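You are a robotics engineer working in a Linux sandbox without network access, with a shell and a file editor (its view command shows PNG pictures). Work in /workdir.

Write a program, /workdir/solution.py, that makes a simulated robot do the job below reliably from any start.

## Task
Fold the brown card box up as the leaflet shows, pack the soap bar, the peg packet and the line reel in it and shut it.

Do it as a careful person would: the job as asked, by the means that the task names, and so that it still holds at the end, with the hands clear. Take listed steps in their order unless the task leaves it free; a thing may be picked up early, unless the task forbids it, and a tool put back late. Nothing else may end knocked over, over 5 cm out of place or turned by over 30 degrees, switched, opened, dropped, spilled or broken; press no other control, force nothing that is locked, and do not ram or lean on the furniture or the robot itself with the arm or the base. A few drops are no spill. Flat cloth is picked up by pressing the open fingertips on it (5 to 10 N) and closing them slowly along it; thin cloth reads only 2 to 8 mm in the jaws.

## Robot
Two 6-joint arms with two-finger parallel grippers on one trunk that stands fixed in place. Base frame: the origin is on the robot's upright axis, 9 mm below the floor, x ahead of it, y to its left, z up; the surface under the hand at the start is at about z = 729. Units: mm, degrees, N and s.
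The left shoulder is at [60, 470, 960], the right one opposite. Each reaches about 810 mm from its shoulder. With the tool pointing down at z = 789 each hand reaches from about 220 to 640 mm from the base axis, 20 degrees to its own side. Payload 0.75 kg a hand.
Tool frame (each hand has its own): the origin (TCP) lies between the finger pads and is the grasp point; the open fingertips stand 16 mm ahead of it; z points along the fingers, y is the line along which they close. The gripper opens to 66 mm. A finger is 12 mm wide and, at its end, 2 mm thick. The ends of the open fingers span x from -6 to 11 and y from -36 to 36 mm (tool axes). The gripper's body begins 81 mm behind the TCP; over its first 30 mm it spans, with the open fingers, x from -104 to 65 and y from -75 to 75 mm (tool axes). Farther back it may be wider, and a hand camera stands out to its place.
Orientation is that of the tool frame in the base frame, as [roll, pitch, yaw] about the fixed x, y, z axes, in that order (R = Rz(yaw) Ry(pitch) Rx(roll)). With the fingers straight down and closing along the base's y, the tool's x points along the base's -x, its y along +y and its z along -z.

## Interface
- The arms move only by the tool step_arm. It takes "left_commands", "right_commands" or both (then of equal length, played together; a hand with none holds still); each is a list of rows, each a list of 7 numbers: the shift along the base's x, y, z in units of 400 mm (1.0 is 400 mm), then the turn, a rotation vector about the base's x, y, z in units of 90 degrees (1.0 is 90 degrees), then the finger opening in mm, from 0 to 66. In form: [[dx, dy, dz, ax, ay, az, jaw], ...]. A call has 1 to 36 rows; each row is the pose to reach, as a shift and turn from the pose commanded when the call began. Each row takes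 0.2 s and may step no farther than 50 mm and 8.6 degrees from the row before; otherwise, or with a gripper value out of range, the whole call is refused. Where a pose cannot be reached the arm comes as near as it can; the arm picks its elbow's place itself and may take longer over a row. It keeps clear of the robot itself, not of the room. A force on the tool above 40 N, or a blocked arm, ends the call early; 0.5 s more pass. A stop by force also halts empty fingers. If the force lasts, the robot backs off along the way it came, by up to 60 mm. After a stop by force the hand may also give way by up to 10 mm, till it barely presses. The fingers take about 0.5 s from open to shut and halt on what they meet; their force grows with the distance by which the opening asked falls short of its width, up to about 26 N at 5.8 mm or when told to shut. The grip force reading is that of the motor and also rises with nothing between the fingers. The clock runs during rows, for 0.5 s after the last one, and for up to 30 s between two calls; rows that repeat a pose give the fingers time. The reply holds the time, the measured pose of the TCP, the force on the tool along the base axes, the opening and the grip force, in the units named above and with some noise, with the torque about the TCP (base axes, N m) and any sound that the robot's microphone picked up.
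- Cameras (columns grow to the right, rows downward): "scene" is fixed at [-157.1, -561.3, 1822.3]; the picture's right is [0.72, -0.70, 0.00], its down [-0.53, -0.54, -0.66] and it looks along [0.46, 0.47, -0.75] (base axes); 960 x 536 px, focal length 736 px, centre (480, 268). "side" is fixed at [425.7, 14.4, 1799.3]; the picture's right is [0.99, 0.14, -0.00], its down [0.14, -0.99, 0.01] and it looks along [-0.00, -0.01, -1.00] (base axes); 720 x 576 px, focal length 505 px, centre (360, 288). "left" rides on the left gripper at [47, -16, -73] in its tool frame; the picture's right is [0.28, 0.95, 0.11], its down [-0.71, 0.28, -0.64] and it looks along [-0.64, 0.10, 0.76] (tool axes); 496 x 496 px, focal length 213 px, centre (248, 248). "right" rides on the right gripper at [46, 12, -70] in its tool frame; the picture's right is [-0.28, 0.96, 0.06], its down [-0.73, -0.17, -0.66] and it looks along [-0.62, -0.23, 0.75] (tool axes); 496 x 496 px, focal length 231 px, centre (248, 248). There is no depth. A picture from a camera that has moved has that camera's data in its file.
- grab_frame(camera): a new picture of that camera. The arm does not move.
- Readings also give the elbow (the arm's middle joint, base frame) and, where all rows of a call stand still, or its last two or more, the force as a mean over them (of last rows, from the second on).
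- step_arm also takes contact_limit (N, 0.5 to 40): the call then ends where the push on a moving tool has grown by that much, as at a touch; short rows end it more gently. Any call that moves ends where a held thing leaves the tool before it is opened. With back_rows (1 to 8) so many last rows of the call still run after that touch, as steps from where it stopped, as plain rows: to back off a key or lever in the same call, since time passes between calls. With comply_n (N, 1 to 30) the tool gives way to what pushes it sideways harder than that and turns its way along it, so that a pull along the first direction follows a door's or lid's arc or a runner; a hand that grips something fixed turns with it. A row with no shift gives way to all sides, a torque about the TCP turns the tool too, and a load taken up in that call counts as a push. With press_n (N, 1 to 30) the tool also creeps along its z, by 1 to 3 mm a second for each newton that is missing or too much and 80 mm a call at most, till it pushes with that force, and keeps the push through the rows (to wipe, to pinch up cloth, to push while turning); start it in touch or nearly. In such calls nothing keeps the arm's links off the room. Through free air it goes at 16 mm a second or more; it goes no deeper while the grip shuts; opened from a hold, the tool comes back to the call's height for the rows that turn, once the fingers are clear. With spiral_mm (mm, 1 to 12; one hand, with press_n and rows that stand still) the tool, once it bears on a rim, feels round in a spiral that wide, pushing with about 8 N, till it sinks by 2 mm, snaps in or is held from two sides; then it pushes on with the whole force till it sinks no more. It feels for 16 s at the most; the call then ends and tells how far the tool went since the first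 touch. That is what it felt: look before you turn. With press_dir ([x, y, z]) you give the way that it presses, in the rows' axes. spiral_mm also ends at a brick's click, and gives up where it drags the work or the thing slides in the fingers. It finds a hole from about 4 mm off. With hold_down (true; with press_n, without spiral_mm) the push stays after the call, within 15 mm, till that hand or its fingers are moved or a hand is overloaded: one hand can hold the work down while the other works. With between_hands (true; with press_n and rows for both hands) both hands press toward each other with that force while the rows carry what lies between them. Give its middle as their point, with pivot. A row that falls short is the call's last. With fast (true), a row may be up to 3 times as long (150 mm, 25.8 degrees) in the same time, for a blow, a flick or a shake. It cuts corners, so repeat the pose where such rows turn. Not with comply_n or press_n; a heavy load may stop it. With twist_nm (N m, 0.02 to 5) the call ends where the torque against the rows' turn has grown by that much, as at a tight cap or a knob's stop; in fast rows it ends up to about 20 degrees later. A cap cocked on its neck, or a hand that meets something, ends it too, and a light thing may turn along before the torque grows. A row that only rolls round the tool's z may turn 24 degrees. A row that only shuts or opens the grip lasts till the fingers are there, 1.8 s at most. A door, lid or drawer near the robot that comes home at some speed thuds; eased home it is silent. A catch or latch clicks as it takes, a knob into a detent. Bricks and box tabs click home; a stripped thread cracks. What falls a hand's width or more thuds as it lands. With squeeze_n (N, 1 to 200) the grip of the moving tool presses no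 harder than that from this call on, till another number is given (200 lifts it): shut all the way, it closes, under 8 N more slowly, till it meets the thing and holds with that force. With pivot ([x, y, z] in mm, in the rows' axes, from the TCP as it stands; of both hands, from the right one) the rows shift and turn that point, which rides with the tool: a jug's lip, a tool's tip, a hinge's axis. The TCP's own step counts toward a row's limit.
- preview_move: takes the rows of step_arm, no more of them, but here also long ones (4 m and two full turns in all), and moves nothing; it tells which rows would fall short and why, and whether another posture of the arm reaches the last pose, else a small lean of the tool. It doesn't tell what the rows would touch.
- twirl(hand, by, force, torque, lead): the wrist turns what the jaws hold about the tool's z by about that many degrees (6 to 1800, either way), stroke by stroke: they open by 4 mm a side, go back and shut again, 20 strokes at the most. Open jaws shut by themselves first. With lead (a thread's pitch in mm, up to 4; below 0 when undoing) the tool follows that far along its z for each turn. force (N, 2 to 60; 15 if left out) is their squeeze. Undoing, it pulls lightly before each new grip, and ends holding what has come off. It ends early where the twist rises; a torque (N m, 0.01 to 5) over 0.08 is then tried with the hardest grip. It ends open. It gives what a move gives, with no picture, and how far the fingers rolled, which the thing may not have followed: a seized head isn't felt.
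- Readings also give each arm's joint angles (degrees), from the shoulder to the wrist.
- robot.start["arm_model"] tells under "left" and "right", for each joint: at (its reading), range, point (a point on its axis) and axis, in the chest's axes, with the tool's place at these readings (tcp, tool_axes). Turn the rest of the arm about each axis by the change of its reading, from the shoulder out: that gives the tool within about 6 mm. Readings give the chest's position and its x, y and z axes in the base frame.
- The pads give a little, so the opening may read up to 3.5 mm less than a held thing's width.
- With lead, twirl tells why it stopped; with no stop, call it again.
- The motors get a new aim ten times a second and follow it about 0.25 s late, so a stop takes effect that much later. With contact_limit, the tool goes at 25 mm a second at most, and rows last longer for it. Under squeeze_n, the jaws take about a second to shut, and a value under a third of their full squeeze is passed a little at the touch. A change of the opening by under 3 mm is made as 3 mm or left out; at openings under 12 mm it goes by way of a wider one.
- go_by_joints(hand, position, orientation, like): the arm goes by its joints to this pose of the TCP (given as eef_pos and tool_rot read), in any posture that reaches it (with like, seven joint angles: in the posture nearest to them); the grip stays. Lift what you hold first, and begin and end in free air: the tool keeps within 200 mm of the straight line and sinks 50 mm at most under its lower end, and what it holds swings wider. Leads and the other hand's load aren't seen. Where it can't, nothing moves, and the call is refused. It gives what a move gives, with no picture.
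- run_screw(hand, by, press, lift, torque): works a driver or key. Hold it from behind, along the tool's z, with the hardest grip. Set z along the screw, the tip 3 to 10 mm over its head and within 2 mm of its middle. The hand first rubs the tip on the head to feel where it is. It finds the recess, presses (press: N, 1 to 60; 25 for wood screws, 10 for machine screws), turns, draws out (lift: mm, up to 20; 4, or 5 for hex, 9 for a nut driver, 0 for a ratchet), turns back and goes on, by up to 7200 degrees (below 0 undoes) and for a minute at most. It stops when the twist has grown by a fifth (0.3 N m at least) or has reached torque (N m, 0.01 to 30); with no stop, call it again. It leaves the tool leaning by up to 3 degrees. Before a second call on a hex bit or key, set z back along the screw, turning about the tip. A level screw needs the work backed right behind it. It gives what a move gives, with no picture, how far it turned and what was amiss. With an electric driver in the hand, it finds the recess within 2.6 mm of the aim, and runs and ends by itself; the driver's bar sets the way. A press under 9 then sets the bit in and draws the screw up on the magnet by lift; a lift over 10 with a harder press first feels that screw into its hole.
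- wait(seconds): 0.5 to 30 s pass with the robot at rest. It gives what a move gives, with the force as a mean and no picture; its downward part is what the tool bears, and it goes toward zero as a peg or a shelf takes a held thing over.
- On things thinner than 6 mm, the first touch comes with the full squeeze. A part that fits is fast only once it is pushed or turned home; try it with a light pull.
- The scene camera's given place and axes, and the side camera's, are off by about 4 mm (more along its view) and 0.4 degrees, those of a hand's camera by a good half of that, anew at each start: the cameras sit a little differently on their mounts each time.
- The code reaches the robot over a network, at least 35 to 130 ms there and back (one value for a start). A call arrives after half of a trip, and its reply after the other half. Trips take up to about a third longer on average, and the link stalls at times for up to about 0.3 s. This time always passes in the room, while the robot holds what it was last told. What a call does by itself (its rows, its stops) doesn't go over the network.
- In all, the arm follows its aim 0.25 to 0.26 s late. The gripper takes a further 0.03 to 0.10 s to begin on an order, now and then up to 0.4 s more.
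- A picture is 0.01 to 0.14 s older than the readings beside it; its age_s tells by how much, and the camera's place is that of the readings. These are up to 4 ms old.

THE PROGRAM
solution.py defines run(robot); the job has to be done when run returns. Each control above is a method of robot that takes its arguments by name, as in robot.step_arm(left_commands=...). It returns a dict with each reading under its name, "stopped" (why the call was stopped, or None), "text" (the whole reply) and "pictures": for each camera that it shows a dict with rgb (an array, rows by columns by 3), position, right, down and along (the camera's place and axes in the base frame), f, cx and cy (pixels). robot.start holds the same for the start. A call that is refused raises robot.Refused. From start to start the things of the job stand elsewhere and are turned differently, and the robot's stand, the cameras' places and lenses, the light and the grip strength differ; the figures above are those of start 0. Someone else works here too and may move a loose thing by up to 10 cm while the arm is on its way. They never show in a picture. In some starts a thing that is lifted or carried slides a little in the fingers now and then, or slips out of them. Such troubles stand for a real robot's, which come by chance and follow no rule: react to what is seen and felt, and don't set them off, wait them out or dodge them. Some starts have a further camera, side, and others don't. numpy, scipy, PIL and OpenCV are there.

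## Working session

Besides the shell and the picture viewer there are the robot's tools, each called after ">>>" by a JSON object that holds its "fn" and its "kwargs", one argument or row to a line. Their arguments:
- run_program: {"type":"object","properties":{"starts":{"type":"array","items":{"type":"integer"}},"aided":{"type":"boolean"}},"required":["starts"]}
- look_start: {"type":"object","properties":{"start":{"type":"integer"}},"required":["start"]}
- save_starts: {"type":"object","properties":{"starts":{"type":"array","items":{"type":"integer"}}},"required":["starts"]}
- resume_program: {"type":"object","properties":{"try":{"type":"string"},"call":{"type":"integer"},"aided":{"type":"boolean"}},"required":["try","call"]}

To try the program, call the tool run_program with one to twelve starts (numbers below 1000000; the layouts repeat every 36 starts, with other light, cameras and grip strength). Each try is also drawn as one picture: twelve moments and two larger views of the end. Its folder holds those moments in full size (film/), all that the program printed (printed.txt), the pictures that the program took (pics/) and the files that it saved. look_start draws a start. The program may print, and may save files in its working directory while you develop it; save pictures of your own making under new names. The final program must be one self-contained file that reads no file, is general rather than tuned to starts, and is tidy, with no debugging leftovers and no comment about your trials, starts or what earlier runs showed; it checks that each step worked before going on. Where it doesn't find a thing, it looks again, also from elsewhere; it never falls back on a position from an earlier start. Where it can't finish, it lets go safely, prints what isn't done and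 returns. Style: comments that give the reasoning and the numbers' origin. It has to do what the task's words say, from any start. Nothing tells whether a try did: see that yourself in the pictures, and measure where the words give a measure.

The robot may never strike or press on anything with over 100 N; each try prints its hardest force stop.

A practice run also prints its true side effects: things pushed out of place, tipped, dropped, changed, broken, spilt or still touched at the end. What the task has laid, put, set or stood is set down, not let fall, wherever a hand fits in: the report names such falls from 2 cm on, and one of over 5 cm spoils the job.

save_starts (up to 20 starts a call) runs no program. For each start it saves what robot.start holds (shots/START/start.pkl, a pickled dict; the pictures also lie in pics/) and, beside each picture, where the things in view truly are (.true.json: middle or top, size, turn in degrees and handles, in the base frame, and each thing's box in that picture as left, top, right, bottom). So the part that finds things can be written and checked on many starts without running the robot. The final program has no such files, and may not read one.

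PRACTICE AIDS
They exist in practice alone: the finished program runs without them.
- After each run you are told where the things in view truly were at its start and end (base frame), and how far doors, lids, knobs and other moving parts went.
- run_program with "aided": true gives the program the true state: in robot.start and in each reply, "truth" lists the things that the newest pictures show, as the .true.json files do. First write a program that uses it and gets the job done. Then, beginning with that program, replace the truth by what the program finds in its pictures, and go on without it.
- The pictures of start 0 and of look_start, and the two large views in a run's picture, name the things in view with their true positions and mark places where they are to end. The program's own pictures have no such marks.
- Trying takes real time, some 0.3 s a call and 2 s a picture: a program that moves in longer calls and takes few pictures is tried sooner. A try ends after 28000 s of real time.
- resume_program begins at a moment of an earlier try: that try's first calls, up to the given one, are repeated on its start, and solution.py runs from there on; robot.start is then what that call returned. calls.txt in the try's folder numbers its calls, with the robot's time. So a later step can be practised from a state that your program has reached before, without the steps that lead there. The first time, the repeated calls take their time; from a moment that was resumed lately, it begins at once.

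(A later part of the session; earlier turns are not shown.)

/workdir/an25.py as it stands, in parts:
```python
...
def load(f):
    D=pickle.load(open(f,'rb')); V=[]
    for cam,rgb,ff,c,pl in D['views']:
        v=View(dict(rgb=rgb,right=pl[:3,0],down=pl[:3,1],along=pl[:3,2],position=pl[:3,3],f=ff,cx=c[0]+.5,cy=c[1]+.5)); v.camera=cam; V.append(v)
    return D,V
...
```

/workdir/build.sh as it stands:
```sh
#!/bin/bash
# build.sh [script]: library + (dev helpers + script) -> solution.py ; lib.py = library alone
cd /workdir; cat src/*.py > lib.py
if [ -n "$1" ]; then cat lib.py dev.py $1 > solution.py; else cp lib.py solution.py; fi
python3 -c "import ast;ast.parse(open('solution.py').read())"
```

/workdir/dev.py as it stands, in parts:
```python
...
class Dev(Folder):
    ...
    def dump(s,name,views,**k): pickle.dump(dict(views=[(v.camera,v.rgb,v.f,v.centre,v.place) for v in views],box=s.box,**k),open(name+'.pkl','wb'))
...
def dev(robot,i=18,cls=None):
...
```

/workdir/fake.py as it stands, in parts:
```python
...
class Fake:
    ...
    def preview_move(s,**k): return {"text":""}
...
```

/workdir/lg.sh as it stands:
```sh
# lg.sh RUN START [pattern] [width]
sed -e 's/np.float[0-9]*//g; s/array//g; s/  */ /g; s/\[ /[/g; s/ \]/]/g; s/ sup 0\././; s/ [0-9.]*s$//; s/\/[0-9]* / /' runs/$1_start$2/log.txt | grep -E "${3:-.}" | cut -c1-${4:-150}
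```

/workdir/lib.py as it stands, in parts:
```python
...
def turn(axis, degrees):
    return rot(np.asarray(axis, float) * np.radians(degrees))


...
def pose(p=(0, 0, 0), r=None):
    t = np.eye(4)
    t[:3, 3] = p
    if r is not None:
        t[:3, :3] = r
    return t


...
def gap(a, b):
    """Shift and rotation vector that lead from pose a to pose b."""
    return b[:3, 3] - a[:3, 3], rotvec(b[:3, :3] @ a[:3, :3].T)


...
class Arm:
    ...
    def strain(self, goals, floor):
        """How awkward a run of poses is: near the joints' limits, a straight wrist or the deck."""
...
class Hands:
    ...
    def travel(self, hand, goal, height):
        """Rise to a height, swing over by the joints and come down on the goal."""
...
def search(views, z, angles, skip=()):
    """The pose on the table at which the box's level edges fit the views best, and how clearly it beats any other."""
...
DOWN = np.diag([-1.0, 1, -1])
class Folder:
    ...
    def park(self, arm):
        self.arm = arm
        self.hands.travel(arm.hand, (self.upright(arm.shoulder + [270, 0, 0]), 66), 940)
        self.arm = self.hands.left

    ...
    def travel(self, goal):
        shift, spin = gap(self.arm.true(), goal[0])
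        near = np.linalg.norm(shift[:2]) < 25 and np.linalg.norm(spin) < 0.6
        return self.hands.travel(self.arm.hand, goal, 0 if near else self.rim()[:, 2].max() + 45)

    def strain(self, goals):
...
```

```bash
cd /workdir; cp solution.py x/sol_123.py; for s in 36 74 111 149 187 224 299 338 379 423 463; do echo "== $s $(grep -c side runs/123_start$s/calls.txt)"; sh lg.sh 123 $s 'BAD|force on|FAIL|# lid' 130; done; echo; sh lg.sh 123 261 '^[0-9F]|FAIL|clicks' 130 | sed -e 's/P \[.*\] o/o/' | awk '/ top /{f=1} f' | head -50
```

```text
== 36 0
 MOVE 148.9 row 4 (left hand): the force on the tool passed its limit at 40 [] 7 [297. 201. 751.]
 MOVE 1121.8 row 1 (left hand): the force on the tool passed its limit at 50 [] 1 [298. 462. 741.]
742 t1358 w+ [350.8 223.6] 3.0 inner=89 top=90 e+-=90 w+=90 | err 0.7 top-9.86 0.8s BAD
757 t1388 w+ [350.6 223.9] 3.2 inner=89 top=90 e+-=90 w+=99 | err 1.0 top-11.85 0.8s BAD
766 t1407 pose [379. 225.2] 0.0 inner=89 top=90 e+-=90 | err 0.8 inner+14 top-11.83 0.3s BAD
790 t1452 flap [381.9 217.8] 0.3 inner=89 top=90 e+-=90 flap=29 | err 1.2 top-11.87 0.7s BAD
808 t1482 flap [381.9 208.7] 0.3 inner=89 top=90 e+-=90 flap=43 | err 1.1 top-11 flap-4.86 0.7s BAD
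825 t1512 flap [381.8 204.8] 0.4 inner=89 top=90 e+-=90 flap=68 | err 1.1 top-11.85 0.7s BAD
837 t1548 back [381.9 206.2] 1.0 inner=89 top=90 back=35 e+-=90 | err 0.7 inner+14 top-11.82 2.1s BAD
945 t1783 pose [381.9 206.2] 1.0 inner=89 top=90 e+-=90 | err 0.7 inner+15 top-10.80 0.3s BAD
959 t1817 pose [361.3 90.9] 5.6 inner=89 top=90 e+-=90 | err 1.6 inner+13 top-13.78 0.3s BAD
 # lid ((-1.0), (0.97594726))
== 74 0
676 t1185 w- [402.2 224.9] -0.3 top=90 inner=89 w-=89 | err 1.0 top-8 inner+8.83 0.8s BAD
693 t1216 w- [402.4 224.8] -0.3 top=91 inner=89 w-=99 | err 0.9 top-10 inner+9.81 0.7s BAD
702 t1235 pose [366.4 225.] -0.3 top=91 inner=89 | err 0.5 top-10 inner+9.76 0.3s BAD
726 t1274 w+ [362.8 224.4] 0.3 top=91 inner=89 w+=10 | err 0.8 top-9 inner+10.81 0.8s BAD
745 t1306 w+ [358.7 217.6] 1.7 top=91 inner=89 w+=32 | err 0.9 top-9.80 0.7s BAD
764 t1338 w+ [356.8 216.7] 2.9 top=91 inner=89 w+=45 | err 1.0 top-9 inner+10.84 0.8s BAD
781 t1370 w+ [352.4 213.5] 3.9 top=91 inner=89 w+=87 | err 1.1 top-9 inner+10.84 0.7s BAD
799 t1410 w+ [352.7 214.1] 4.1 top=91 inner=89 w+=100 | err 0.9 top-10 inner+10.80 0.8s BAD
807 t1423 pose [377.5 224.3] 0.4 top=91 inner=89 | err 0.3 top-10 inner+9.81 0.2s BAD
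865 t1526 flap [381.4 206.9] 1.3 top=91 e--=90 inner=89 flap=68 | err 1.0 top-10.81 0.7s BAD
877 t1562 back [380.6 209.1] 0.9 back=33 top=91 e--=90 inner=89 | err 1.9 top-9 inner+10.78 2.2s BAD
1000 t1825 pose [360.4 95.9] 4.1 top=91 e--=90 inner=89 | err 0.9 top-9 inner+10.75 0.2s BAD
 # lid ((-1.0), (0.9757067))
== 111 0
696 t1291 w- [407.5 225.4] -2.7 inner=89 top=90 w-=97 | err 1.5 inner+8 top-9.82 0.7s BAD
705 t1311 pose [364.6 227.5] -0.1 inner=89 top=90 | err 0.6 inner+9 top-8.75 0.2s BAD
729 t1352 w+ [360.2 226.2] 0.8 inner=89 top=90 w+=8 | err 1.9 inner+8 top-8.80 0.7s BAD
799 t1487 w+ [356.9 224.8] 3.0 inner=89 top=90 e--=90 w+=99 e+-=90 | err 2.1 inner+9 top-8.78 0.7s BAD
808 t1507 pose [379.2 227.2] -0.2 inner=89 top=90 e--=90 e+-=90 | err 0.8 inner+9 top-8.75 0.2s BAD
831 t1552 flap [379.6 225.7] -0.0 inner=89 top=90 e--=90 flap=30 e+-=90 | err 1.8 inner+9 top-8.78 0.7s BAD
850 t1588 flap [379. 218.9] -0.3 inner=89 top=90 e--=90 flap=40 e+-=90 | err 2.7 inner+8 top-8.77 0.8s BAD
879 t1656 back [379. 217.3] -0.5 back=5 inner=89 top=90 e--=90 e+-=90 | err 1.2 inner+9 top-9.77 2.2s BAD
892 t1697 back [378.8 220.7] -0.1 back=20 inner=89 top=90 e--=90 e+-=90 | err 0.9 inner+9 top-8.80 2.2s BAD
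 # lid ((0.0), (0.97689325))
== 149 0
406 t767 top [373.7 325.1] -0.3 top=29 inner=10 | err 0.3 top+10 inner-10.69 0.6s BAD
423 t798 top [373.5 330.1] -0.4 top=69 inner=10 | err 0.9 top+9 inner-10.73 0.6s BAD
440 t830 top [372.4 332.8] -0.5 top=75 inner=11 | err 0.7 top+9 inner-11.71 0.7s BAD
483 t912 front [371.1 356.7] -1.1 front=32 top=70 inner=10 | err 1.2 top+8 inner-10.76 0.7s BAD
 MOVE 1175.8 row 1 (left hand): the force on the tool passed its limit at 54 [] 1 [293. 464. 739.]
684 t1265 w- [407.1 221.4] -1.5 top=90 inner=89 w-=95 | err 3.3 top-9 inner+13.82 0.8s BAD
693 t1285 pose [365. 222.8] -0.4 top=90 inner=89 | err 0.8 top-8 inner+13.80 0.3s BAD
716 t1325 w+ [362.6 222.] -0.2 top=90 e--=90 inner=89 w+=9 | err 1.1 top-8 inner+13.84 0.7s BAD
796 t1477 pose [378.4 224.8] 0.2 top=90 e--=90 inner=89 | err 0.8 top-8 inner+12.83 0.2s BAD
998 t1899 pose [359.9 92.3] 5.8 top=90 e+-=90 e--=90 inner=89 | err 0.6 top-9 inner+10.74 0.3s BAD
 # lid ((0.0), (0.94227976))
== 187 0
 MOVE 1224.1 row 1 (left hand): the force on the tool passed its limit at 48 [] 1 [283. 458. 745.]
712 t1342 w- [403.7 224.8] -2.2 top=90 inner=89 w-=98 | err 1.3 top-9 inner+10.80 0.7s BAD
721 t1362 pose [366. 225.8] -0.3 top=90 inner=89 | err 0.5 top-9 inner+10.76 0.2s BAD
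744 t1402 w+ [361.8 225.3] 0.1 top=90 inner=89 w+=9 | err 0.7 top-9 inner+10.80 0.7s BAD
765 t1437 w+ [352.6 223.8] 0.6 top=90 inner=89 w+=21 | err 0.5 top-9 inner+10.79 0.7s BAD
784 t1470 w+ [349.8 223.8] 1.1 front=89 top=90 inner=89 e+-=90 w+=46 | err 0.9 top-9 inner+10.80 0.7s BAD
801 t1503 w+ [348.7 222.8] 1.3 front=89 top=90 inner=89 e+-=90 w+=89 | err 0.9 top-8 inner+9.80 0.7s BAD
826 t1551 pose [378.3 224.9] -0.4 front=89 top=90 inner=89 e+-=90 | err 0.6 top-8 inner+9.76 0.3s BAD
 # lid ((-0.5), (0.97135097))
== 224 0
 MOVE 1164.6 row 1 (left hand): the force on the tool passed its limit at 45 [] 1 [286. 428. 735.]
 MOVE 1168.1 row 1 (left hand): the force on the tool passed its limit at 46 [] 1 [283. 429. 733.]
 MOVE 1170.9 row 1 (left hand): the force on the tool passed its limit at 58 [] 1 [282. 430. 731.]
 # lid ((0.5), (0.86736304))
== 299 0
360 t676 e-- [400.3 322.3] 1.2 e--=86 | err 0.4 e---88.76 0.7s BAD
527 t974 front [370.3 368.4] -1.3 front=41 top=70 | err 0.6 front-10 top+10.74 0.7s BAD
545 t1006 front [368.6 369.7] -1.8 s-=81 front=47 top=68 | err 0.2 front-13 top+14.72 0.7s BAD
567 t1043 front [368.3 380.2] -2.4 front=42 top=69 | err 0.6 front-13 top+13.74 0.7s BAD
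 MOVE 1067.0 row 1 (left hand): the force on the tool passed its limit at 40 [] 7 [365. 294. 735.]
588 t1078 front [367.3 385.2] -2.2 front=46 top=68 | err 1.2 top+14.73 0.7s BAD
596 t1094 pose [367.6 383.5] -1.9 e+-=86 top=68 s+=89 | err 0.8 top+10.74 0.2s BAD
605 t1109 pose [367.6 383.5] -1.9 top=68 | err 0.8 top+10.77 0.2s BAD
615 t1132 pose [312.9 91.4] 10.0 top=68 | err 0.4 top+8.75 0.2s BAD
 MOVE 1166.9 row 5 (right hand): the force on the tool passed its limit at 40 [] 5 [312. 199. 724.] [304. 26. 750.]
 MOVE 1321.6 row 10 (left hand): the force on the tool passed its limit at 50 [] 10 [314. 463. 743.]
840 t1520 w+ [357.3 221.1] 4.4 top=87 inner=92 w+=87 | err 1.3 top-8 inner+7.85 0.8s BAD
858 t1560 w+ [357.3 221.7] 4.6 top=87 inner=92 w+=100 | err 1.5 top-10 inner+8.84 0.7s BAD
866 t1573 pose [376.5 226.2] 0.9 top=87 inner=92 | err 0.7 top-9 inner+9.82 0.2s BAD
891 t1618 flap [378.5 218.] 1.5 top=87 inner=92 flap=25 | err 0.9 top-9 inner+10.84 0.6s BAD
909 t1648 flap [379.2 210.6] 1.8 front=90 top=87 inner=92 flap=43 | err 1.3 top-11 inner+9.85 0.7s BAD
926 t1678 flap [379. 208.4] 1.8 top=88 inner=92 flap=67 | err 1.5 top-11 inner+9.85 0.7s BAD
938 t1714 back [377.9 210.5] 2.4 back=34 top=88 inner=92 | err 0.3 front-3 top-9 inner+11.80 1.9s BAD
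1045 t1944 pose [377.9 210.5] 2.4 top=88 inner=92 | err 0.4 top-9 inner+11.79 0.2s BAD
1059 t1976 pose [343. 92.5] -0.1 top=88 inner=92 | err 0.6 top-9 inner+10.78 0.2s BAD
 # lid ((-1.0), (0.98199755))
== 338 0
 # lid ((-2.0), (0.8997188))
== 379 0
 MOVE 898.9 row 1 (left hand): the force on the tool passed its limit at 40 [] 7 [361. 255. 745.]
 MOVE 1087.1 row 10 (left hand): the force on the tool passed its limit at 42 [] 16 [299. 460. 740.]
686 t1207 w- [411. 220.5] -2.4 w-=52 inner=89 top=91 | err 0.9 inner+8 top-9.84 0.8s BAD
703 t1239 w- [411.7 220.5] -2.3 w-=97 inner=89 top=91 | err 1.1 inner+9 top-9.83 0.8s BAD
711 t1253 pose [367.8 225.] -0.1 inner=89 top=91 | err 0.4 inner+9 top-9.83 0.2s BAD
735 t1294 w+ [362.3 223.8] 0.3 inner=89 top=91 w+=8 e+-=90 | err 0.6 inner+9 top-10.84 0.6s BAD
755 t1333 w+ [358.6 221.1] 1.3 inner=89 top=91 w+=32 e+-=90 | err 0.9 inner+10 top-9.84 0.8s BAD
774 t1364 w+ [356.6 219.4] 2.0 inner=88 top=91 w+=48 e+-=90 | err 0.5 inner+10 top-10.85 0.7s BAD
791 t1397 w+ [355.1 217.] 2.2 inner=88 top=91 w+=92 e+-=90 | err 0.7 inner+10 top-10.86 0.7s BAD
809 t1436 w+ [355. 217.7] 2.4 inner=88 top=91 w+=98 e+-=90 | err 1.0 inner+10 top-11.82 0.7s BAD
817 t1450 pose [377.2 227.5] 0.1 inner=88 top=91 e+-=90 | err 0.8 inner+10 top-10.82 0.2s BAD
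841 t1494 flap [378.7 224.1] 0.5 inner=88 top=91 flap=28 e+-=90 | err 0.9 inner+10 top-10.85 0.7s BAD
859 t1524 flap [377.8 216.5] 0.6 inner=88 top=91 flap=39 e+-=90 | err 1.5 inner+10 top-10.85 0.7s BAD
878 t1554 flap [377.3 208.6] 0.3 e--=90 inner=88 top=91 flap=48 e+-=90 | err 1.4 inner+10 top-10 flap-3.84 0.7s BAD
895 t1584 flap [377.1 205.] 0.4 e--=90 inner=88 top=91 flap=70 e+-=90 | err 1.0 inner+10 top-9.83 0.7s BAD
907 t1621 back [375.5 209.3] 0.2 e--=90 back=27 inner=88 top=91 e+-=90 | err 0.8 inner+10 top-9.78 2.0s BAD
 # lid ((0.5), (0.95886993))
== 423 0
693 t1278 pose [366.3 224.2] -0.1 e+-=90 top=91 inner=88 | err 0.4 top-8 inner+9.75 0.2s BAD
753 t1382 w+ [365.2 222.9] 3.2 e+-=90 top=91 inner=88 e--=90 w+=49 | err 0.5 top-8 inner+10.79 0.7s BAD
771 t1422 w+ [364.8 222.2] 3.7 e+-=90 top=91 inner=88 e--=90 w+=91 | err 1.1 top-8 inner+9.83 0.8s BAD
787 t1454 w+ [365. 222.2] 3.8 e+-=90 top=91 inner=88 e--=90 w+=97 | err 1.3 top-8 inner+9.82 0.7s BAD
795 t1469 pose [380. 226.5] 0.3 e+-=90 top=91 inner=88 e--=90 | err 0.6 top-8 inner+9.77 0.3s BAD
 # lid ((-0.5), (0.9701071))
== 463 0
 MOVE 346.9 row 2 (left hand): the force on the tool passed its limit at 40 [] 7 [461. 249. 723.]
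439 t810 front [376.9 359.5] -1.4 front=14 top=75 inner=7 | err 0.7 top+8 inner-7.76 0.6s BAD
458 t845 front [376.4 368.7] -1.8 front=38 top=70 inner=6 | err 0.5 top+8 inner-6.74 0.6s BAD
 MOVE 1072.2 row 2 (left hand): the force on the tool passed its limit at 49 [] 7 [319. 465. 737.]
617 t1117 w- [401.3 222.7] -0.6 top=91 inner=88 w-=88 | err 0.6 top-9 inner+8.83 0.8s BAD
632 t1146 w- [401.2 222.7] -0.6 top=91 inner=88 w-=97 | err 0.6 top-10 inner+9.82 0.7s BAD
640 t1160 pose [366.4 225.2] 0.1 top=91 inner=88 | err 0.4 top-9 inner+9.81 0.2s BAD
660 t1198 w+ [363.6 225.1] 0.7 top=91 inner=88 w+=9 | err 1.1 top-11 inner+10.81 0.8s BAD
679 t1237 w+ [361.3 224.] 2.4 top=91 inner=88 w+=33 | err 0.6 top-10 inner+10.79 0.7s BAD
698 t1274 w+ [359.7 222.8] 3.4 top=91 inner=88 w+=44 | err 0.9 top-10 inner+10.81 0.7s BAD
715 t1307 w+ [359.6 222.] 4.1 top=91 inner=88 w+=90 | err 1.5 top-10 inner+10.84 0.6s BAD
731 t1344 w+ [359.3 222.1] 4.3 top=91 inner=88 w+=99 | err 1.0 top-11 inner+11.82 0.8s BAD
739 t1359 pose [378.6 224.3] 0.0 top=91 inner=88 | err 0.8 top-11 inner+11.81 0.2s BAD
762 t1403 flap [379.2 223.1] 0.1 top=91 inner=88 flap=27 | err 1.2 top-11 inner+11.86 0.7s BAD
781 t1434 flap [380.1 223.1] 0.2 top=91 inner=88 flap=53 | err 0.9 top-11 inner+10 flap-3.84 0.7s BAD
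795 t1461 flap [379.5 220.4] 0.3 top=91 inner=88 flap=69 | err 0.6 top-12 inner+10.83 0.7s BAD
807 t1498 back [379.5 221.] 0.8 back=34 top=91 inner=88 | err 1.0 top-11 inner+12.81 2.0s BAD
919 t1754 pose [379.5 221.] 0.8 top=91 inner=88 | err 0.9 top-9 inner+14.79 0.2s BAD
933 t1788 pose [373.7 92.7] 6.0 top=91 inner=88 | err 1.1 front-3 top-11 inner+12.77 0.2s BAD
 # lid ((1.0), (0.97850025))

539 t999 top [379.2 315.4] -1.0 top=8 inner=5 | err 0.5 top+4 inner-5.73
561 t1032 top [377.6 325.6] -1.3 top=9 inner=9 | err 0.2 top+7 inner-9.74
582 t1065 top [373.8 332.8] -1.7 top=14 inner=12 | err 0.3 top+10 inner-12.74 0.7s BAD
601 t1096 top [369.6 327.5] -1.3 top=24 inner=18 | err 0.4 top+16 inner-18.73 0.8s BAD
618 t1126 top [369.2 332.9] -1.8 top=68 inner=20 | err 0.4 top+17 inner-20.78 0.8s BAD
 in -9.0,2.4 out 25.7,38.0 (56.0) o 49.7 g 5.7 front=48 top=90 inner=20 e+-=84 s+=87 clicks 0
642 t1171 front [369.8 345.9] -2.5 front=20 top=68 inner=20 | err 0.2 top+17 inner-20.75 0.8s BAD
 in -13.6,2.3 out 18.0,34.1 (62.2) o 44.9 g 0.0 front=87 top=67 inner=20 e+-=92 s+=85 clicks 0
661 t1206 front [368.1 337.5] -2.5 front=48 top=66 inner=19 | err 0.3 top+16 inner-19.77 0.8s BAD
669 t1222 pose [368.2 336.6] -2.4 s+=89 e+-=86 top=66 inner=19 | err 0.5 top+17 inner-19.81 0.2s BAD
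678 t1241 pose [367.8 335.4] -2.2 top=66 s-=92 e--=88 inner=19 | err 0.4 top+16 e---4 inner-19.79 0.3s BAD
688 t1264 pose [314.4 99.9] 14.6 top=66 e--=88 inner=19 | err 0.4 top+15 e---4 inner-19.72 0.2s BAD
697 t1276 front [314.6 99.6] 14.6 front=48 top=66 e--=88 inner=19 | err 1.1 top+16 inner-19.77 0.7s BAD
 in -48.0,80.5 out 2.6,38.1 (86.1) o 66.0 g 0.1 front=82 top=66 inner=19 e+-=89 s+=88 clicks 0
 in -28.0,6.5 out 0.6,7.1 (85.0) o 28.6 g 2.3 front=89 top=98 inner=60 e+-=90 clicks 0
 in -8.7,2.0 out 1.3,0.7 (26.2) o 10.1 g 33.0 front=90 top=71 inner=109 e+-=90 clicks 0
 in -10.8,7.4 out -2.6,7.5 (109.5) o 8.2 g 32.7 front=90 top=82 inner=98 e+-=90 s+=90 clicks 2
 in -11.1,7.5 out -2.0,7.5 (104.7) o 9.1 g 6.9 front=90 top=82 inner=98 e+-=90 s+=90 clicks 2
 in -10.1,7.1 out -1.0,7.2 (97.9) o 9.1 g 3.7 front=90 top=82 inner=98 e+-=90 s+=90 clicks 2
 in -6.5,52.7 out -6.5,52.7 (97.1) o 0.0 g 25.7 front=90 top=90 inner=89 e+-=90 s+=90 clicks 2
756 t1360 pose [315.4 101.3] 14.8 top=90 inner=89 | err 0.3 top-4 inner+4.76
764 t1369 pose [315.4 101.3] 14.8 top=90 inner=89 | err 1.1 top-5 inner+5.75
770 t1379 pose [315.5 101.3] 14.8 top=90 inner=89 | err 0.3 top-5 inner+5.77
798 t1414 w- [315.6 101.3] 14.8 top=90 w-=0 inner=89 | err 0.8 top-5 inner+6.74
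818 t1439 w- [315.6 101.3] 14.8 top=90 w-=0 inner=89 | err 0.5 top-6 inner+6.74
838 t1468 w- [315.6 101.3] 14.8 top=90 w-=0 inner=89 | err 0.6 top-6 inner+6.75
858 t1496 w- [315.6 101.3] 14.8 top=90 w-=0 inner=89 | err 0.7 top-6 inner+7.74
878 t1525 w- [315.6 101.3] 14.8 top=90 w-=0 inner=89 | err 0.9 top-7 inner+7.74
898 t1555 w- [315.6 101.3] 14.8 top=90 w-=0 inner=89 | err 0.5 top-7 inner+7.75
918 t1584 w- [315.6 101.3] 14.8 top=90 w-=0 inner=89 | err 0.8 top-7 inner+7.75
 # FAIL lid a crease (wing) stays at -0 degrees
928 t1602 pose [315.5 101.3] 14.8 top=90 inner=89 | err 0.5 top-8 inner+7.71
936 t1614 pose [315.4 101.3] 14.8 top=90 inner=89 | err 0.9 top-8 inner+8.73
942 t1623 pose [315.5 101.3] 14.8 top=90 inner=89 | err 0.4 top-8 inner+8.76
970 t1658 w- [315.6 101.3] 14.8 top=90 w-=0 inner=89 | err 0.9 top-8 inner+8.74 0.6s BAD
990 t1687 w- [315.6 101.3] 14.8 top=90 w-=0 inner=89 | err 0.7 top-8 inner+8.74 0.5s BAD
1010 t1715 w- [315.6 101.3] 14.8 top=90 w-=0 inner=89 | err 0.8 top-9 inner+9.74 0.5s BAD
1038 t1750 w- [315.6 101.3] 14.8 top=90 w-=0 inner=89 | err 0.6 top-9 inner+9.74 0.5s BAD
1066 t1785 w- [315.6 101.3] 14.8 top=90 w-=0 inner=89 | err 0.8 top-9 inner+9.74 0.5s BAD
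1094 t1821 w- [315.6 101.3] 14.8 top=90 w-=0 inner=89 | err 0.9 top-9 inner+9.75 0.6s BAD
1122 t1856 w- [315.6 101.3] 14.8 top=90 w-=0 inner=89 | err 1.1 top-10 inner+9.74 0.5s BAD
 # FAIL lid a crease (wing) stays at -0 degrees
1132 t1874 pose [315.5 101.3] 14.8 top=90 inner=89 | err 0.7 top-9 inner+9.71 0.2s BAD
1140 t1886 pose [315.4 101.3] 14.8 top=90 inner=89 | err 1.0 top-10 inner+9.74 3.9s BAD
1146 t1895 pose [315.5 101.3] 14.8 top=90 inner=89 | err 0.3 top-10 inner+10.76 0.2s BAD
1166 t1924 w- [315.6 101.3] 14.8 top=90 w-=0 inner=89 | err 0.8 top-10 inner+10.75 0.5s BAD
1186 t1952 w- [315.6 101.3] 14.8 top=90 w-=0 inner=89 | err 0.8 top-10 inner+10.75 0.5s BAD
1206 t1981 w- [315.6 101.3] 14.8 top=90 w-=0 inner=89 | err 0.8 top-10 inner+10.75 0.5s BAD
1226 t2011 w- [315.6 101.3] 14.8 top=90 w-=0 inner=89 | err 0.6 top-11 inner+10.75 0.5s BAD
1246 t2040 w- [315.6 101.3] 14.8 top=90 w-=0 inner=89 | err 0.8 top-11 inner+10.75 0.5s BAD
```

```bash
cd /workdir; sh lg.sh 123 261 . 200 | awk '/^756 /{f=1} f{print; if(++n>14) exit}'; for s in 36 74 111 149 187 224 261 299 338 379 423 463; do echo -n "$s:$(ls runs/123_start$s/pics | grep -c side) "; done; ls runs/123_start261/film | head -3
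```

```text
756 t1360 pose [315.4 101.3] 14.8 top=90 inner=89 | err 0.3 top-4 inner+4.76
 # spot [402 450 0] 0
 # (('side', -1), 0, 0, -1) 0.0
 MOVE 1363.0 ["(row 7: the arm would meet the robot's body; short by 21.0 mm and 1.0 degrees)"] 8 [223. 75. 806.]
 MOVE 1364.4 ["(row 4: the arm would meet the robot's body; short by 5.0 mm and 0.0 degrees)"] 35 [309. 218. 831.]
764 t1369 pose [315.4 101.3] 14.8 top=90 inner=89 | err 1.1 top-5 inner+5.75
770 t1379 pose [315.5 101.3] 14.8 top=90 inner=89 | err 0.3 top-5 inner+5.77
 MOVE 1381.2 ["(row 6: the arm would meet the robot's body; short by 4.0 mm and 0.0 degrees)"] 13 [146. 305. 751.]
 MOVE 1382.1 ["(row 1: the arm would meet the robot's body; short by 9.0 mm and 0.0 degrees)"] 14 [146. 305. 750.]
 MOVE 1382.9 ["(row 1: the arm would meet the robot's body; short by 8.0 mm and 0.0 degrees)"] 14 [146. 305. 750.]
 MOVE 1383.7 ["(row 1: the arm would meet the robot's body; short by 7.0 mm and 0.0 degrees)"] 14 [146. 305. 750.]
 MOVE 1384.9 ["(row 2: the arm would meet the robot's body; short by 6.0 mm and 0.0 degrees)"] 32 [146. 305. 746.]
 MOVE 1385.7 ["(row 1: the arm would meet the robot's body; short by 5.0 mm and 1.0 degrees)"] 2 [144. 308. 743.]
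 # bite -1.4 -2.9 -3.1 44.4 44.4
 in -38.5,105.2 out 5.8,102.8 (86.8) P [0. 0. -17.] F [2.2 -2.2 0.1] o 44.4 g 0.0 
36:110 74:120 111:114 149:110 187:120 224:120 261:148 299:126 338:118 379:120 423:112 463:106 00_0s.png
01_200s.png
02_544s.png
```

View /workdir/runs/123_start261/film.png

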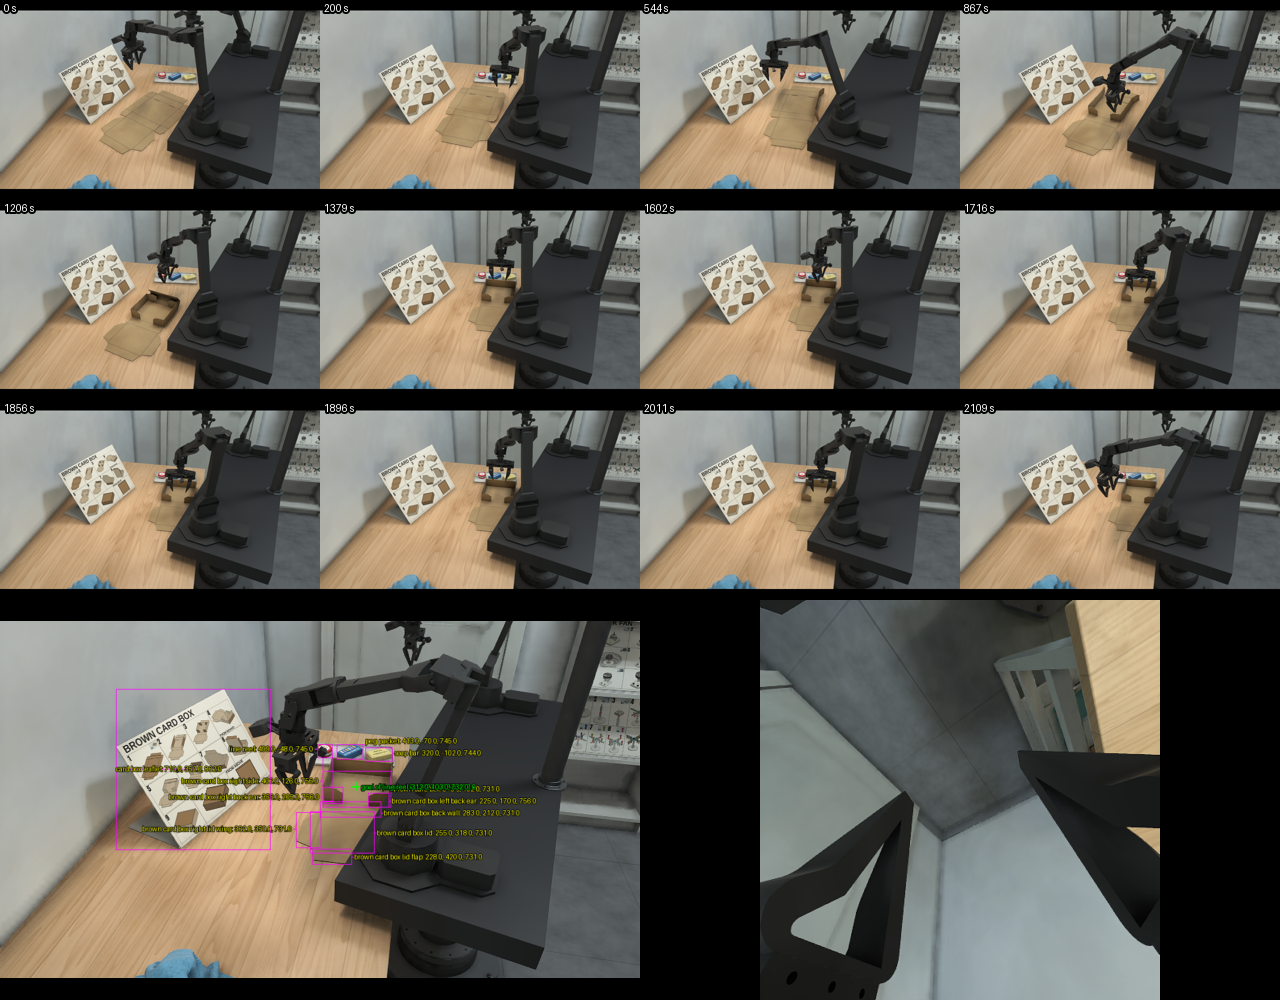

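```bash
cd /workdir; cat runs/123_*/log.txt | grep -o "row [0-9]*: [^;]*; short by [0-9.]* mm" | sed -e 's/row [0-9]*: //' | awk '{n=$(NF-1); $NF="";$(NF-1)=""; c[$0" "(n>3?"big":"small")]++} END{for(k in c) print c[k],k}'; for s in 36 74 111 149 187 224 299 338 379 423 463; do sh lg.sh 123 $s "meet" 140 | head -3 | sed "s/^/$s/"; done; cat > x/pv2.py <<'EOF'
def main(robot):
    J=dev(robot); out=[]
    for h,o in (('left','right'),('right','left')):
        J.park(J.hands.arms[o]); A=J.hands.arms[h]; sg=1 if h=='left' else -1; J.arm=A
        for y in ((-60,0,60,120,180,250,330,400,470) if h=='left' else (-60,0,60,150,300)):
            for roll in (-90,-45,0,45,90,180):
                R=turn(Z,roll)@DOWN
                g=pose([350,sg*y,930],R)
                if A.strain([(g,66)],700)>10: continue
                J.hands.travel(h,(g,66),930)
                for z in (750,780,820,870,930):
                    rows=[[*map(float,np.concatenate(gap(A.command,pose([x,sg*y,z],R)))/np.repeat([400,np.pi/2],3)),66] for x in np.arange(320,144,-5)]
                    t=robot.preview_move(**{h+'_commands':rows})['text']
                    m=re.search(r'[Rr]ows? (\d+)([^\n]*)',t)
                    out.append((h,y,roll,z,320-5*(int(m[1])-1) if m else 0,m[2][:70] if m else t[:70]))
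    pickle.dump(out,open('pv.pkl','wb'))
EOF
./build.sh x/pv2.py
```

```text
135 the arm would meet the robot's body; short by   big
39 the arm can't take that pose from this posture; short by   small
2 the arm would meet the robot's body; short by   small
299 MOVE 1103.8 ["(row 1: the arm would meet the robot's body; short by 11.0 mm and 1.0 degrees)"] 23 [280. 382. 810.]
338 MOVE 1119.3 ["(row 24: the arm would meet the robot's body; short by 13.0 mm and 0.0 degrees)"] 25 [226. 112. 806.]
```

>>> {"fn": "run_program", "kwargs": {
  "starts": [261],
  "aided": true
}}

```text
start 261: the program ran to its end; ended at 308 s after 438 calls; force stops 0; side effects: none; picture: runs/124_start261/film.png
truly, at the start (base frame, mm): brown card box middle [373.0, 315.0, 731.0], turned -11.0 degrees; soap bar middle [320.0, -102.0, 744.0], turned 49.0 degrees; brown card box inside top [373.0, 316.0, 732.0], turned -11.0 degrees; peg packet middle [413.0, -70.0, 745.0], turned 67.0 degrees; line reel middle [499.0, -48.0, 745.0], turned 66.0 degrees; brown card box right side middle [492.0, 290.0, 731.0], turned to 0.0 degrees (shut 90.0, open 0.0); brown card box right back ear middle [515.0, 403.0, 731.0], turned to 0.0 degrees (shut 90.0, open 0.0); brown card box back wall middle [395.0, 427.0, 731.0], turned to -0.0 degrees (shut 90.0, open 0.0); card box leaflet middle [710.0, 352.0, 862.0], turned -94.0 degrees; brown card box right front ear middle [470.0, 178.0, 731.0], turned to -0.0 degrees (shut 90.0, open 0.0); brown card box right lid wing middle [527.0, 516.0, 731.0], turned to 0.0 degrees (shut 90.0, open 0.0); brown card box front wall middle [350.0, 202.0, 731.0], turned to -0.0 degrees (shut 90.0, open 0.0); brown card box lid middle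 [417.0, 534.0, 731.0], turned to 0.0 degrees (shut 90.0, open 0.0); brown card box wall top middle [344.0, 174.0, 731.0], turned to -0.0 degrees (shut 90.0, open 0.0); brown card box left side middle [253.0, 339.0, 731.0], turned to 0.0 degrees (shut 90.0, open 0.0); small white tray middle [406.0, -71.0, 736.0], turned -70.0 degrees
truly, at the end (base frame, mm): brown card box middle [373.0, 315.0, 731.0], turned -11.0 degrees; soap bar middle [320.0, -102.0, 744.0], turned 49.0 degrees; brown card box inside top [373.0, 316.0, 732.0], turned -11.0 degrees; peg packet middle [413.0, -70.0, 745.0], turned 67.0 degrees; line reel middle [499.0, -48.0, 745.0], turned 66.0 degrees; brown card box left back ear middle [276.0, 451.0, 731.0], turned to 0.0 degrees (shut 90.0, open 0.0); brown card box back wall middle [395.0, 427.0, 731.0], turned to -0.0 degrees (shut 90.0, open 0.0); brown card box left lid wing middle [308.0, 560.0, 731.0], turned to 0.0 degrees (shut 90.0, open 0.0); brown card box lid middle [417.0, 534.0, 731.0], turned to 0.0 degrees (shut 90.0, open 0.0); brown card box left side middle [253.0, 339.0, 731.0], turned to 0.0 degrees (shut 90.0, open 0.0); brown card box right back ear middle [515.0, 403.0, 731.0], turned to 0.0 degrees (shut 90.0, open 0.0); brown card box lid flap middle [438.0, 637.0, 731.0], turned to 0.0 degrees (shut 90.0, open 0.0); brown card box right lid wing middle [527.0, 516.0, 731.0], turned to 0.0 degrees (shut 90.0, open 0.0); small white tray middle [406.0, -71.0, 736.0], turned -70.0 degrees; brown card box right side middle [492.0, 290.0, 731.0], turned to 0.0 degrees (shut 90.0, open 0.0); brown card box left front ear middle [230.0, 226.0, 731.0], turned to -0.0 degrees (shut 90.0, open 0.0)
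truly, parts that move: brown card box right side turns from 90 (shut) to 0 (open) degrees: 0 at the start, 0 to 0 on the way, 0 at the end; brown card box right back ear turns from 90 (shut) to 0 (open) degrees: 0 at the start, 0 to 0 on the way, 0 at the end; brown card box back wall turns from 90 (shut) to 0 (open) degrees: -0 at the start, -0 to -0 on the way, -0 at the end; brown card box right front ear turns from 90 (shut) to 0 (open) degrees: -0 at the start, -0 to -0 on the way, -0 at the end; brown card box right lid wing turns from 90 (shut) to 0 (open) degrees: 0 at the start, 0 to 0 on the way, 0 at the end; brown card box front wall turns from 90 (shut) to 0 (open) degrees: -0 at the start, -0 to -0 on the way, -0 at the end; brown card box lid turns from 90 (shut) to 0 (open) degrees: 0 at the start, 0 to 0 on the way, 0 at the end; brown card box wall top turns from 90 (shut) to 0 (open) degrees: -0 at the start, -0 to -0 on the way, -0 at the end
```

```bash
cd /workdir; python3 - <<'EOF'
import pickle,collections
o=pickle.load(open('runs/124_start261/pv.pkl','rb'))
import re
print(collections.Counter(re.sub(r'[\d.]+','',r[5])[:60] for r in o))
T=collections.defaultdict(lambda:collections.defaultdict(list))
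for h,y,roll,z,x,t in o: T[h,y][roll].append(f"{x}{'' if 'body' in t else '*'}")
for k,v in T.items(): print(k,' | '.join(f"{r}: "+' '.join(a) for r,a in v.items()))
EOF
```

```text
Counter({'every row is in reach': 123, ', , , , , , , , , , , , , , , , , , ': 104, ', , , , , , , , , , ,  (row : the arm would me': 26, ', , , , , , , , , , , , , ,  (row : the ': 21, ', , , , , , , , , , , , , , ,  (row : ': 19, ', , , , , , , , ,  (row : the arm would meet the r': 12, ', , , , , , , , , , , , , , , , ,  (': 11, ', , , , , , , ,  (row : the arm would meet the robot': 8, ', , , , , , , , , , , , ,  (row : the arm ': 8, ', , , , , , , , , , , , , , , ,  (row ': 6, ', , , , , , , , , , , ,  (row : the arm woul': 4, ", , , , ,  (row : the arm would meet the robot's body; sho": 3, ", , , , , ,  (row : the arm would meet the robot's body;": 3, ", ,  (row : the arm would meet the robot's body; short by  m": 1, ', , , , , , , , , ,  (row : the arm would meet t': 1, " (row : the arm would meet the robot's body; short by  mm an": 1, ", , ,  (row : the arm would meet the robot's body; short by ": 1, ", , , ,  (row : the arm would meet the robot's body; short b": 1, ", , , , , , ,  (row : the arm would meet the robot's b": 1, ",  (row : the arm would meet the robot's body; short by  mm ": 1})
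('left', 0) -90: 250* 235* 220* 0* 0* | -45: 235* 235* 215* 0* 0* | 0: 240* 200* 190* 0* 0* | 45: 235* 235* 215* 0* 0* | 90: 250* 230* 220* 0* 0* | 180: 205* 200* 185* 0* 0*
('left', 60) -90: 245* 230* 220* 0* 0* | -45: 235* 235* 215* 0* 0* | 0: 235* 200* 190* 0* 0* | 45: 235* 235* 215* 0* 0* | 90: 250* 230* 220* 0* 0* | 180: 210* 200* 185* 0* 0*
('left', 120) -90: 250* 230* 220* 0* 0* | -45: 235* 235* 215* 0* 0* | 0: 235* 200* 190* 0* 0* | 45: 235* 235* 215* 0* 0* | 90: 245* 230* 215* 0* 0* | 180: 200* 200* 185* 0* 0*
('left', 180) -90: 245* 235* 220* 0* 0* | -45: 235* 235* 215* 0* 0* | 0: 235* 200* 190* 0* 0* | 45: 235* 235* 215* 0* 0* | 90: 250* 235* 220* 0* 0* | 180: 210* 200* 190* 0* 0*
('left', 250) -90: 250* 235* 220* 0* 0* | -45: 235* 235* 215* 0* 0* | 0: 235* 200* 190* 0* 0* | 45: 235* 235* 215* 0* 0* | 90: 250* 235* 220* 0* 0* | 180: 210* 200* 185* 0* 0*
('left', 330) -90: 250* 235* 220* 0* 0* | -45: 235* 235* 215* 0* 0* | 0: 235* 200* 190* 0* 0* | 45: 235* 235* 215* 0* 0* | 90: 250* 235* 220* 0* 0* | 180: 210* 200* 185* 0* 0*
('left', 400) -90: 250* 235* 225* 200* 155 | -45: 235* 235* 220* 170 0* | 0: 240* 205* 195* 175 145 | 45: 240* 235* 225* 200* 160 | 90: 250* 235* 225* 200* 0* | 180: 275* 260* 230* 175 0*
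('left', 470) -90: 250* 240* 230* 210* 175 | -45: 235* 235* 225* 205* 165 | 0: 240* 230* 210* 180* 150 | 45: 235* 235* 230* 210* 170 | 90: 250* 240* 230* 210* 170
('right', 0) -90: 245* 230* 215* 0* 0* | -45: 235* 235* 215* 0* 0* | 0: 240* 200* 190* 0* 0* | 45: 240* 235* 220* 0* 0* | 90: 250* 235* 225* 0* 0* | 180: 200* 200* 185* 0* 0*
('right', 60) -90: 250* 235* 220* 0* 0* | -45: 235* 235* 215* 0* 0* | 0: 235* 200* 190* 0* 0* | 45: 240* 235* 220* 0* 0* | 90: 250* 235* 225* 0* 0* | 180: 215* 205* 190* 0* 0*
('right', 150) -90: 250* 235* 220* 0* 0* | -45: 235* 235* 215* 0* 0* | 0: 235* 200* 190* 0* 0* | 45: 235* 235* 215* 0* 0* | 90: 250* 235* 220* 0* 0* | 180: 200* 200* 185* 0* 0*
('right', 300) -90: 250* 235* 220* 0* 0* | -45: 235* 235* 215* 0* 0* | 0: 235* 200* 190* 0* 0* | 45: 235* 235* 215* 0* 0* | 90: 250* 235* 220* 0* 0* | 180: 200* 200* 185* 0* 0*
```

```bash
cd /workdir; for s in 261 149; do sh lg.sh 123 $s . 200 | awk '/crease top/{f=1} f&&!/crease/{print; if(++n>13) exit}' | sed -e 's/P \[.*\] o/o/' | cut -c1-100; echo; done; sh lg.sh 123 299 . 140 | awk '/^360 /{f=1} f{print; if(++n>7) exit}'; for s in 36 74 111 149 187 224 261 299 338 379 423 463; do echo "$s $(awk '/^[0-9]+ t[0-9]+\//&&$3!="pose"{c[$3]++} END{n=split("s- s+ e++ e-+ e+- e-- top front w- w+ flap back",k," "); for(i=1;i<=n;i++) printf "%s:%d ",k[i],c[k[i]]}' runs/123_start$s/log.txt)"; done
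```

```text
 # bite -2.8 -3.3 -3.2 61.0 58.3
 in -3.4,1.2 out 54.8,-2.1 (-2.2) o 58.3 g 0.0 
 MOVE 979.5 row 23 (left hand): the held thing left the tool; the commanded [] 23 [371. 175. 748.]
 in -2.6,2.3 out 30.6,37.9 (51.1) o 48.7 g 0.0 top=8 inner=5 
539 t999 top [379.2 315.4] -1.0 top=8 inner=5 | err 0.5 top+4 inner-5.73
 in -7.5,0.7 out 52.7,-1.5 (-1.7) o 60.2 g 9.4 
 MOVE 1013.5 row 13 (left hand): the held thing left the tool; the commanded [] 13 [370. 181. 748.]
 in -6.5,2.1 out 28.6,36.3 (51.8) o 49.0 g 0.2 top=9 inner=9 
561 t1032 top [377.6 325.6] -1.3 top=9 inner=9 | err 0.2 top+7 inner-9.74
 in -7.7,0.7 out 50.9,-1.6 (-1.8) o 58.6 g 9.1 
 MOVE 1045.9 row 13 (left hand): the held thing left the tool; the commanded [] 13 [367. 193. 748.]
 in -4.5,2.7 out 30.7,37.7 (50.8) o 49.7 g 0.1 top=32 inner=30 
582 t1065 top [373.8 332.8] -1.7 top=14 inner=12 | err 0.3 top+10 inner-12.74 0.7s BAD
 in -11.6,0.8 out 47.4,-1.7 (-2.1) o 59.0 g 6.7 

 # bite -2.7 -3.5 -3.1 61.2 58.9
 in -3.7,2.7 out 55.2,-0.5 (-0.5) o 58.9 g 0.0 
 in -3.2,3.2 out 30.9,39.2 (51.8) o 49.5 g 0.1 top=1 inner=1 
362 t698 top [378.7 314.1] 0.3 top=1 | err 0.5.72
 # bite -2.7 -3.3 -2.9 61.2 58.9
 in -3.8,2.3 out 55.1,-0.7 (-0.7) o 58.9 g 0.5 
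 MOVE 718.9 row 23 (left hand): the held thing left the tool; the commanded [] 23 [375. 187. 744.]
 in -1.2,4.2 out 34.0,41.8 (50.9) o 51.5 g 3.7 top=34 inner=18 
389 t738 top [377.7 320.1] -0.3 top=15 inner=5 | err 0.6 top+5 inner-5.73
 in -9.6,2.4 out 50.1,0.2 (0.2) o 59.7 g 7.8 
 in -6.4,3.7 out 27.5,39.2 (54.9) o 49.1 g 5.9 top=54 inner=23 
406 t767 top [373.7 325.1] -0.3 top=29 inner=10 | err 0.3 top+10 inner-10.69 0.6s BAD
 # [15. 45. 146. 38. 9.]
 in -11.5,3.6 out -3.9,9.7 (111.7) o 9.8 g 3.5 top=117 inner=14 

360 t676 e-- [400.3 322.3] 1.2 e--=86 | err 0.4 e---88.76 0.7s BAD
 # e-- (1, 30) 3.0
 F [6.6 -1.5 -5.6] o 0.0 s-=87 e--=140 
373 t712 e-- [383. 334.3] -3.6 e--=86 | err 1.0.77
 # spot [380 310 0] 0
 # (('side', 1), 0, 0, 1) 0.0
381 t727 pose [378.3 310.1] 0.2 | err 1.1.76
 # crease top 2.9 (0, -1)
36 s-:4 s+:6 e++:1 e-+:1 e+-:1 e--:1 top:5 front:4 w-:4 w+:5 flap:3 back:1 
74 s-:4 s+:6 e++:1 e-+:1 e+-:1 e--:1 top:6 front:3 w-:4 w+:5 flap:3 back:1 
111 s-:4 s+:7 e++:1 e-+:1 e+-:1 e--:1 top:5 front:5 w-:3 w+:5 flap:3 back:2 
149 s-:4 s+:6 e++:1 e-+:1 e+-:1 e--:1 top:5 front:4 w-:4 w+:5 flap:3 back:1 
187 s-:4 s+:8 e++:1 e-+:1 e+-:1 e--:1 top:6 front:3 w-:4 w+:5 flap:3 back:1 
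224 s-:4 s+:7 e++:1 e-+:1 e+-:1 e--:1 top:5 front:4 w-:4 w+:5 flap:3 back:2 
261 s-:6 s+:11 e++:1 e-+:1 e+-:1 e--:1 top:5 front:3 w-:21 w+:0 flap:0 back:0 
299 s-:4 s+:6 e++:1 e-+:1 e+-:1 e--:2 top:4 front:7 w-:4 w+:5 flap:3 back:1 
338 s-:4 s+:8 e++:1 e-+:1 e+-:1 e--:1 top:5 front:3 w-:4 w+:5 flap:4 back:1 
379 s-:4 s+:6 e++:1 e-+:1 e+-:1 e--:1 top:5 front:3 w-:5 w+:5 flap:4 back:1 
423 s-:4 s+:7 e++:1 e-+:1 e+-:1 e--:1 top:6 front:4 w-:4 w+:5 flap:3 back:1 
463 s-:4 s+:5 e++:1 e-+:1 e+-:1 e--:1 top:4 front:3 w-:4 w+:5 flap:3 back:1 
```

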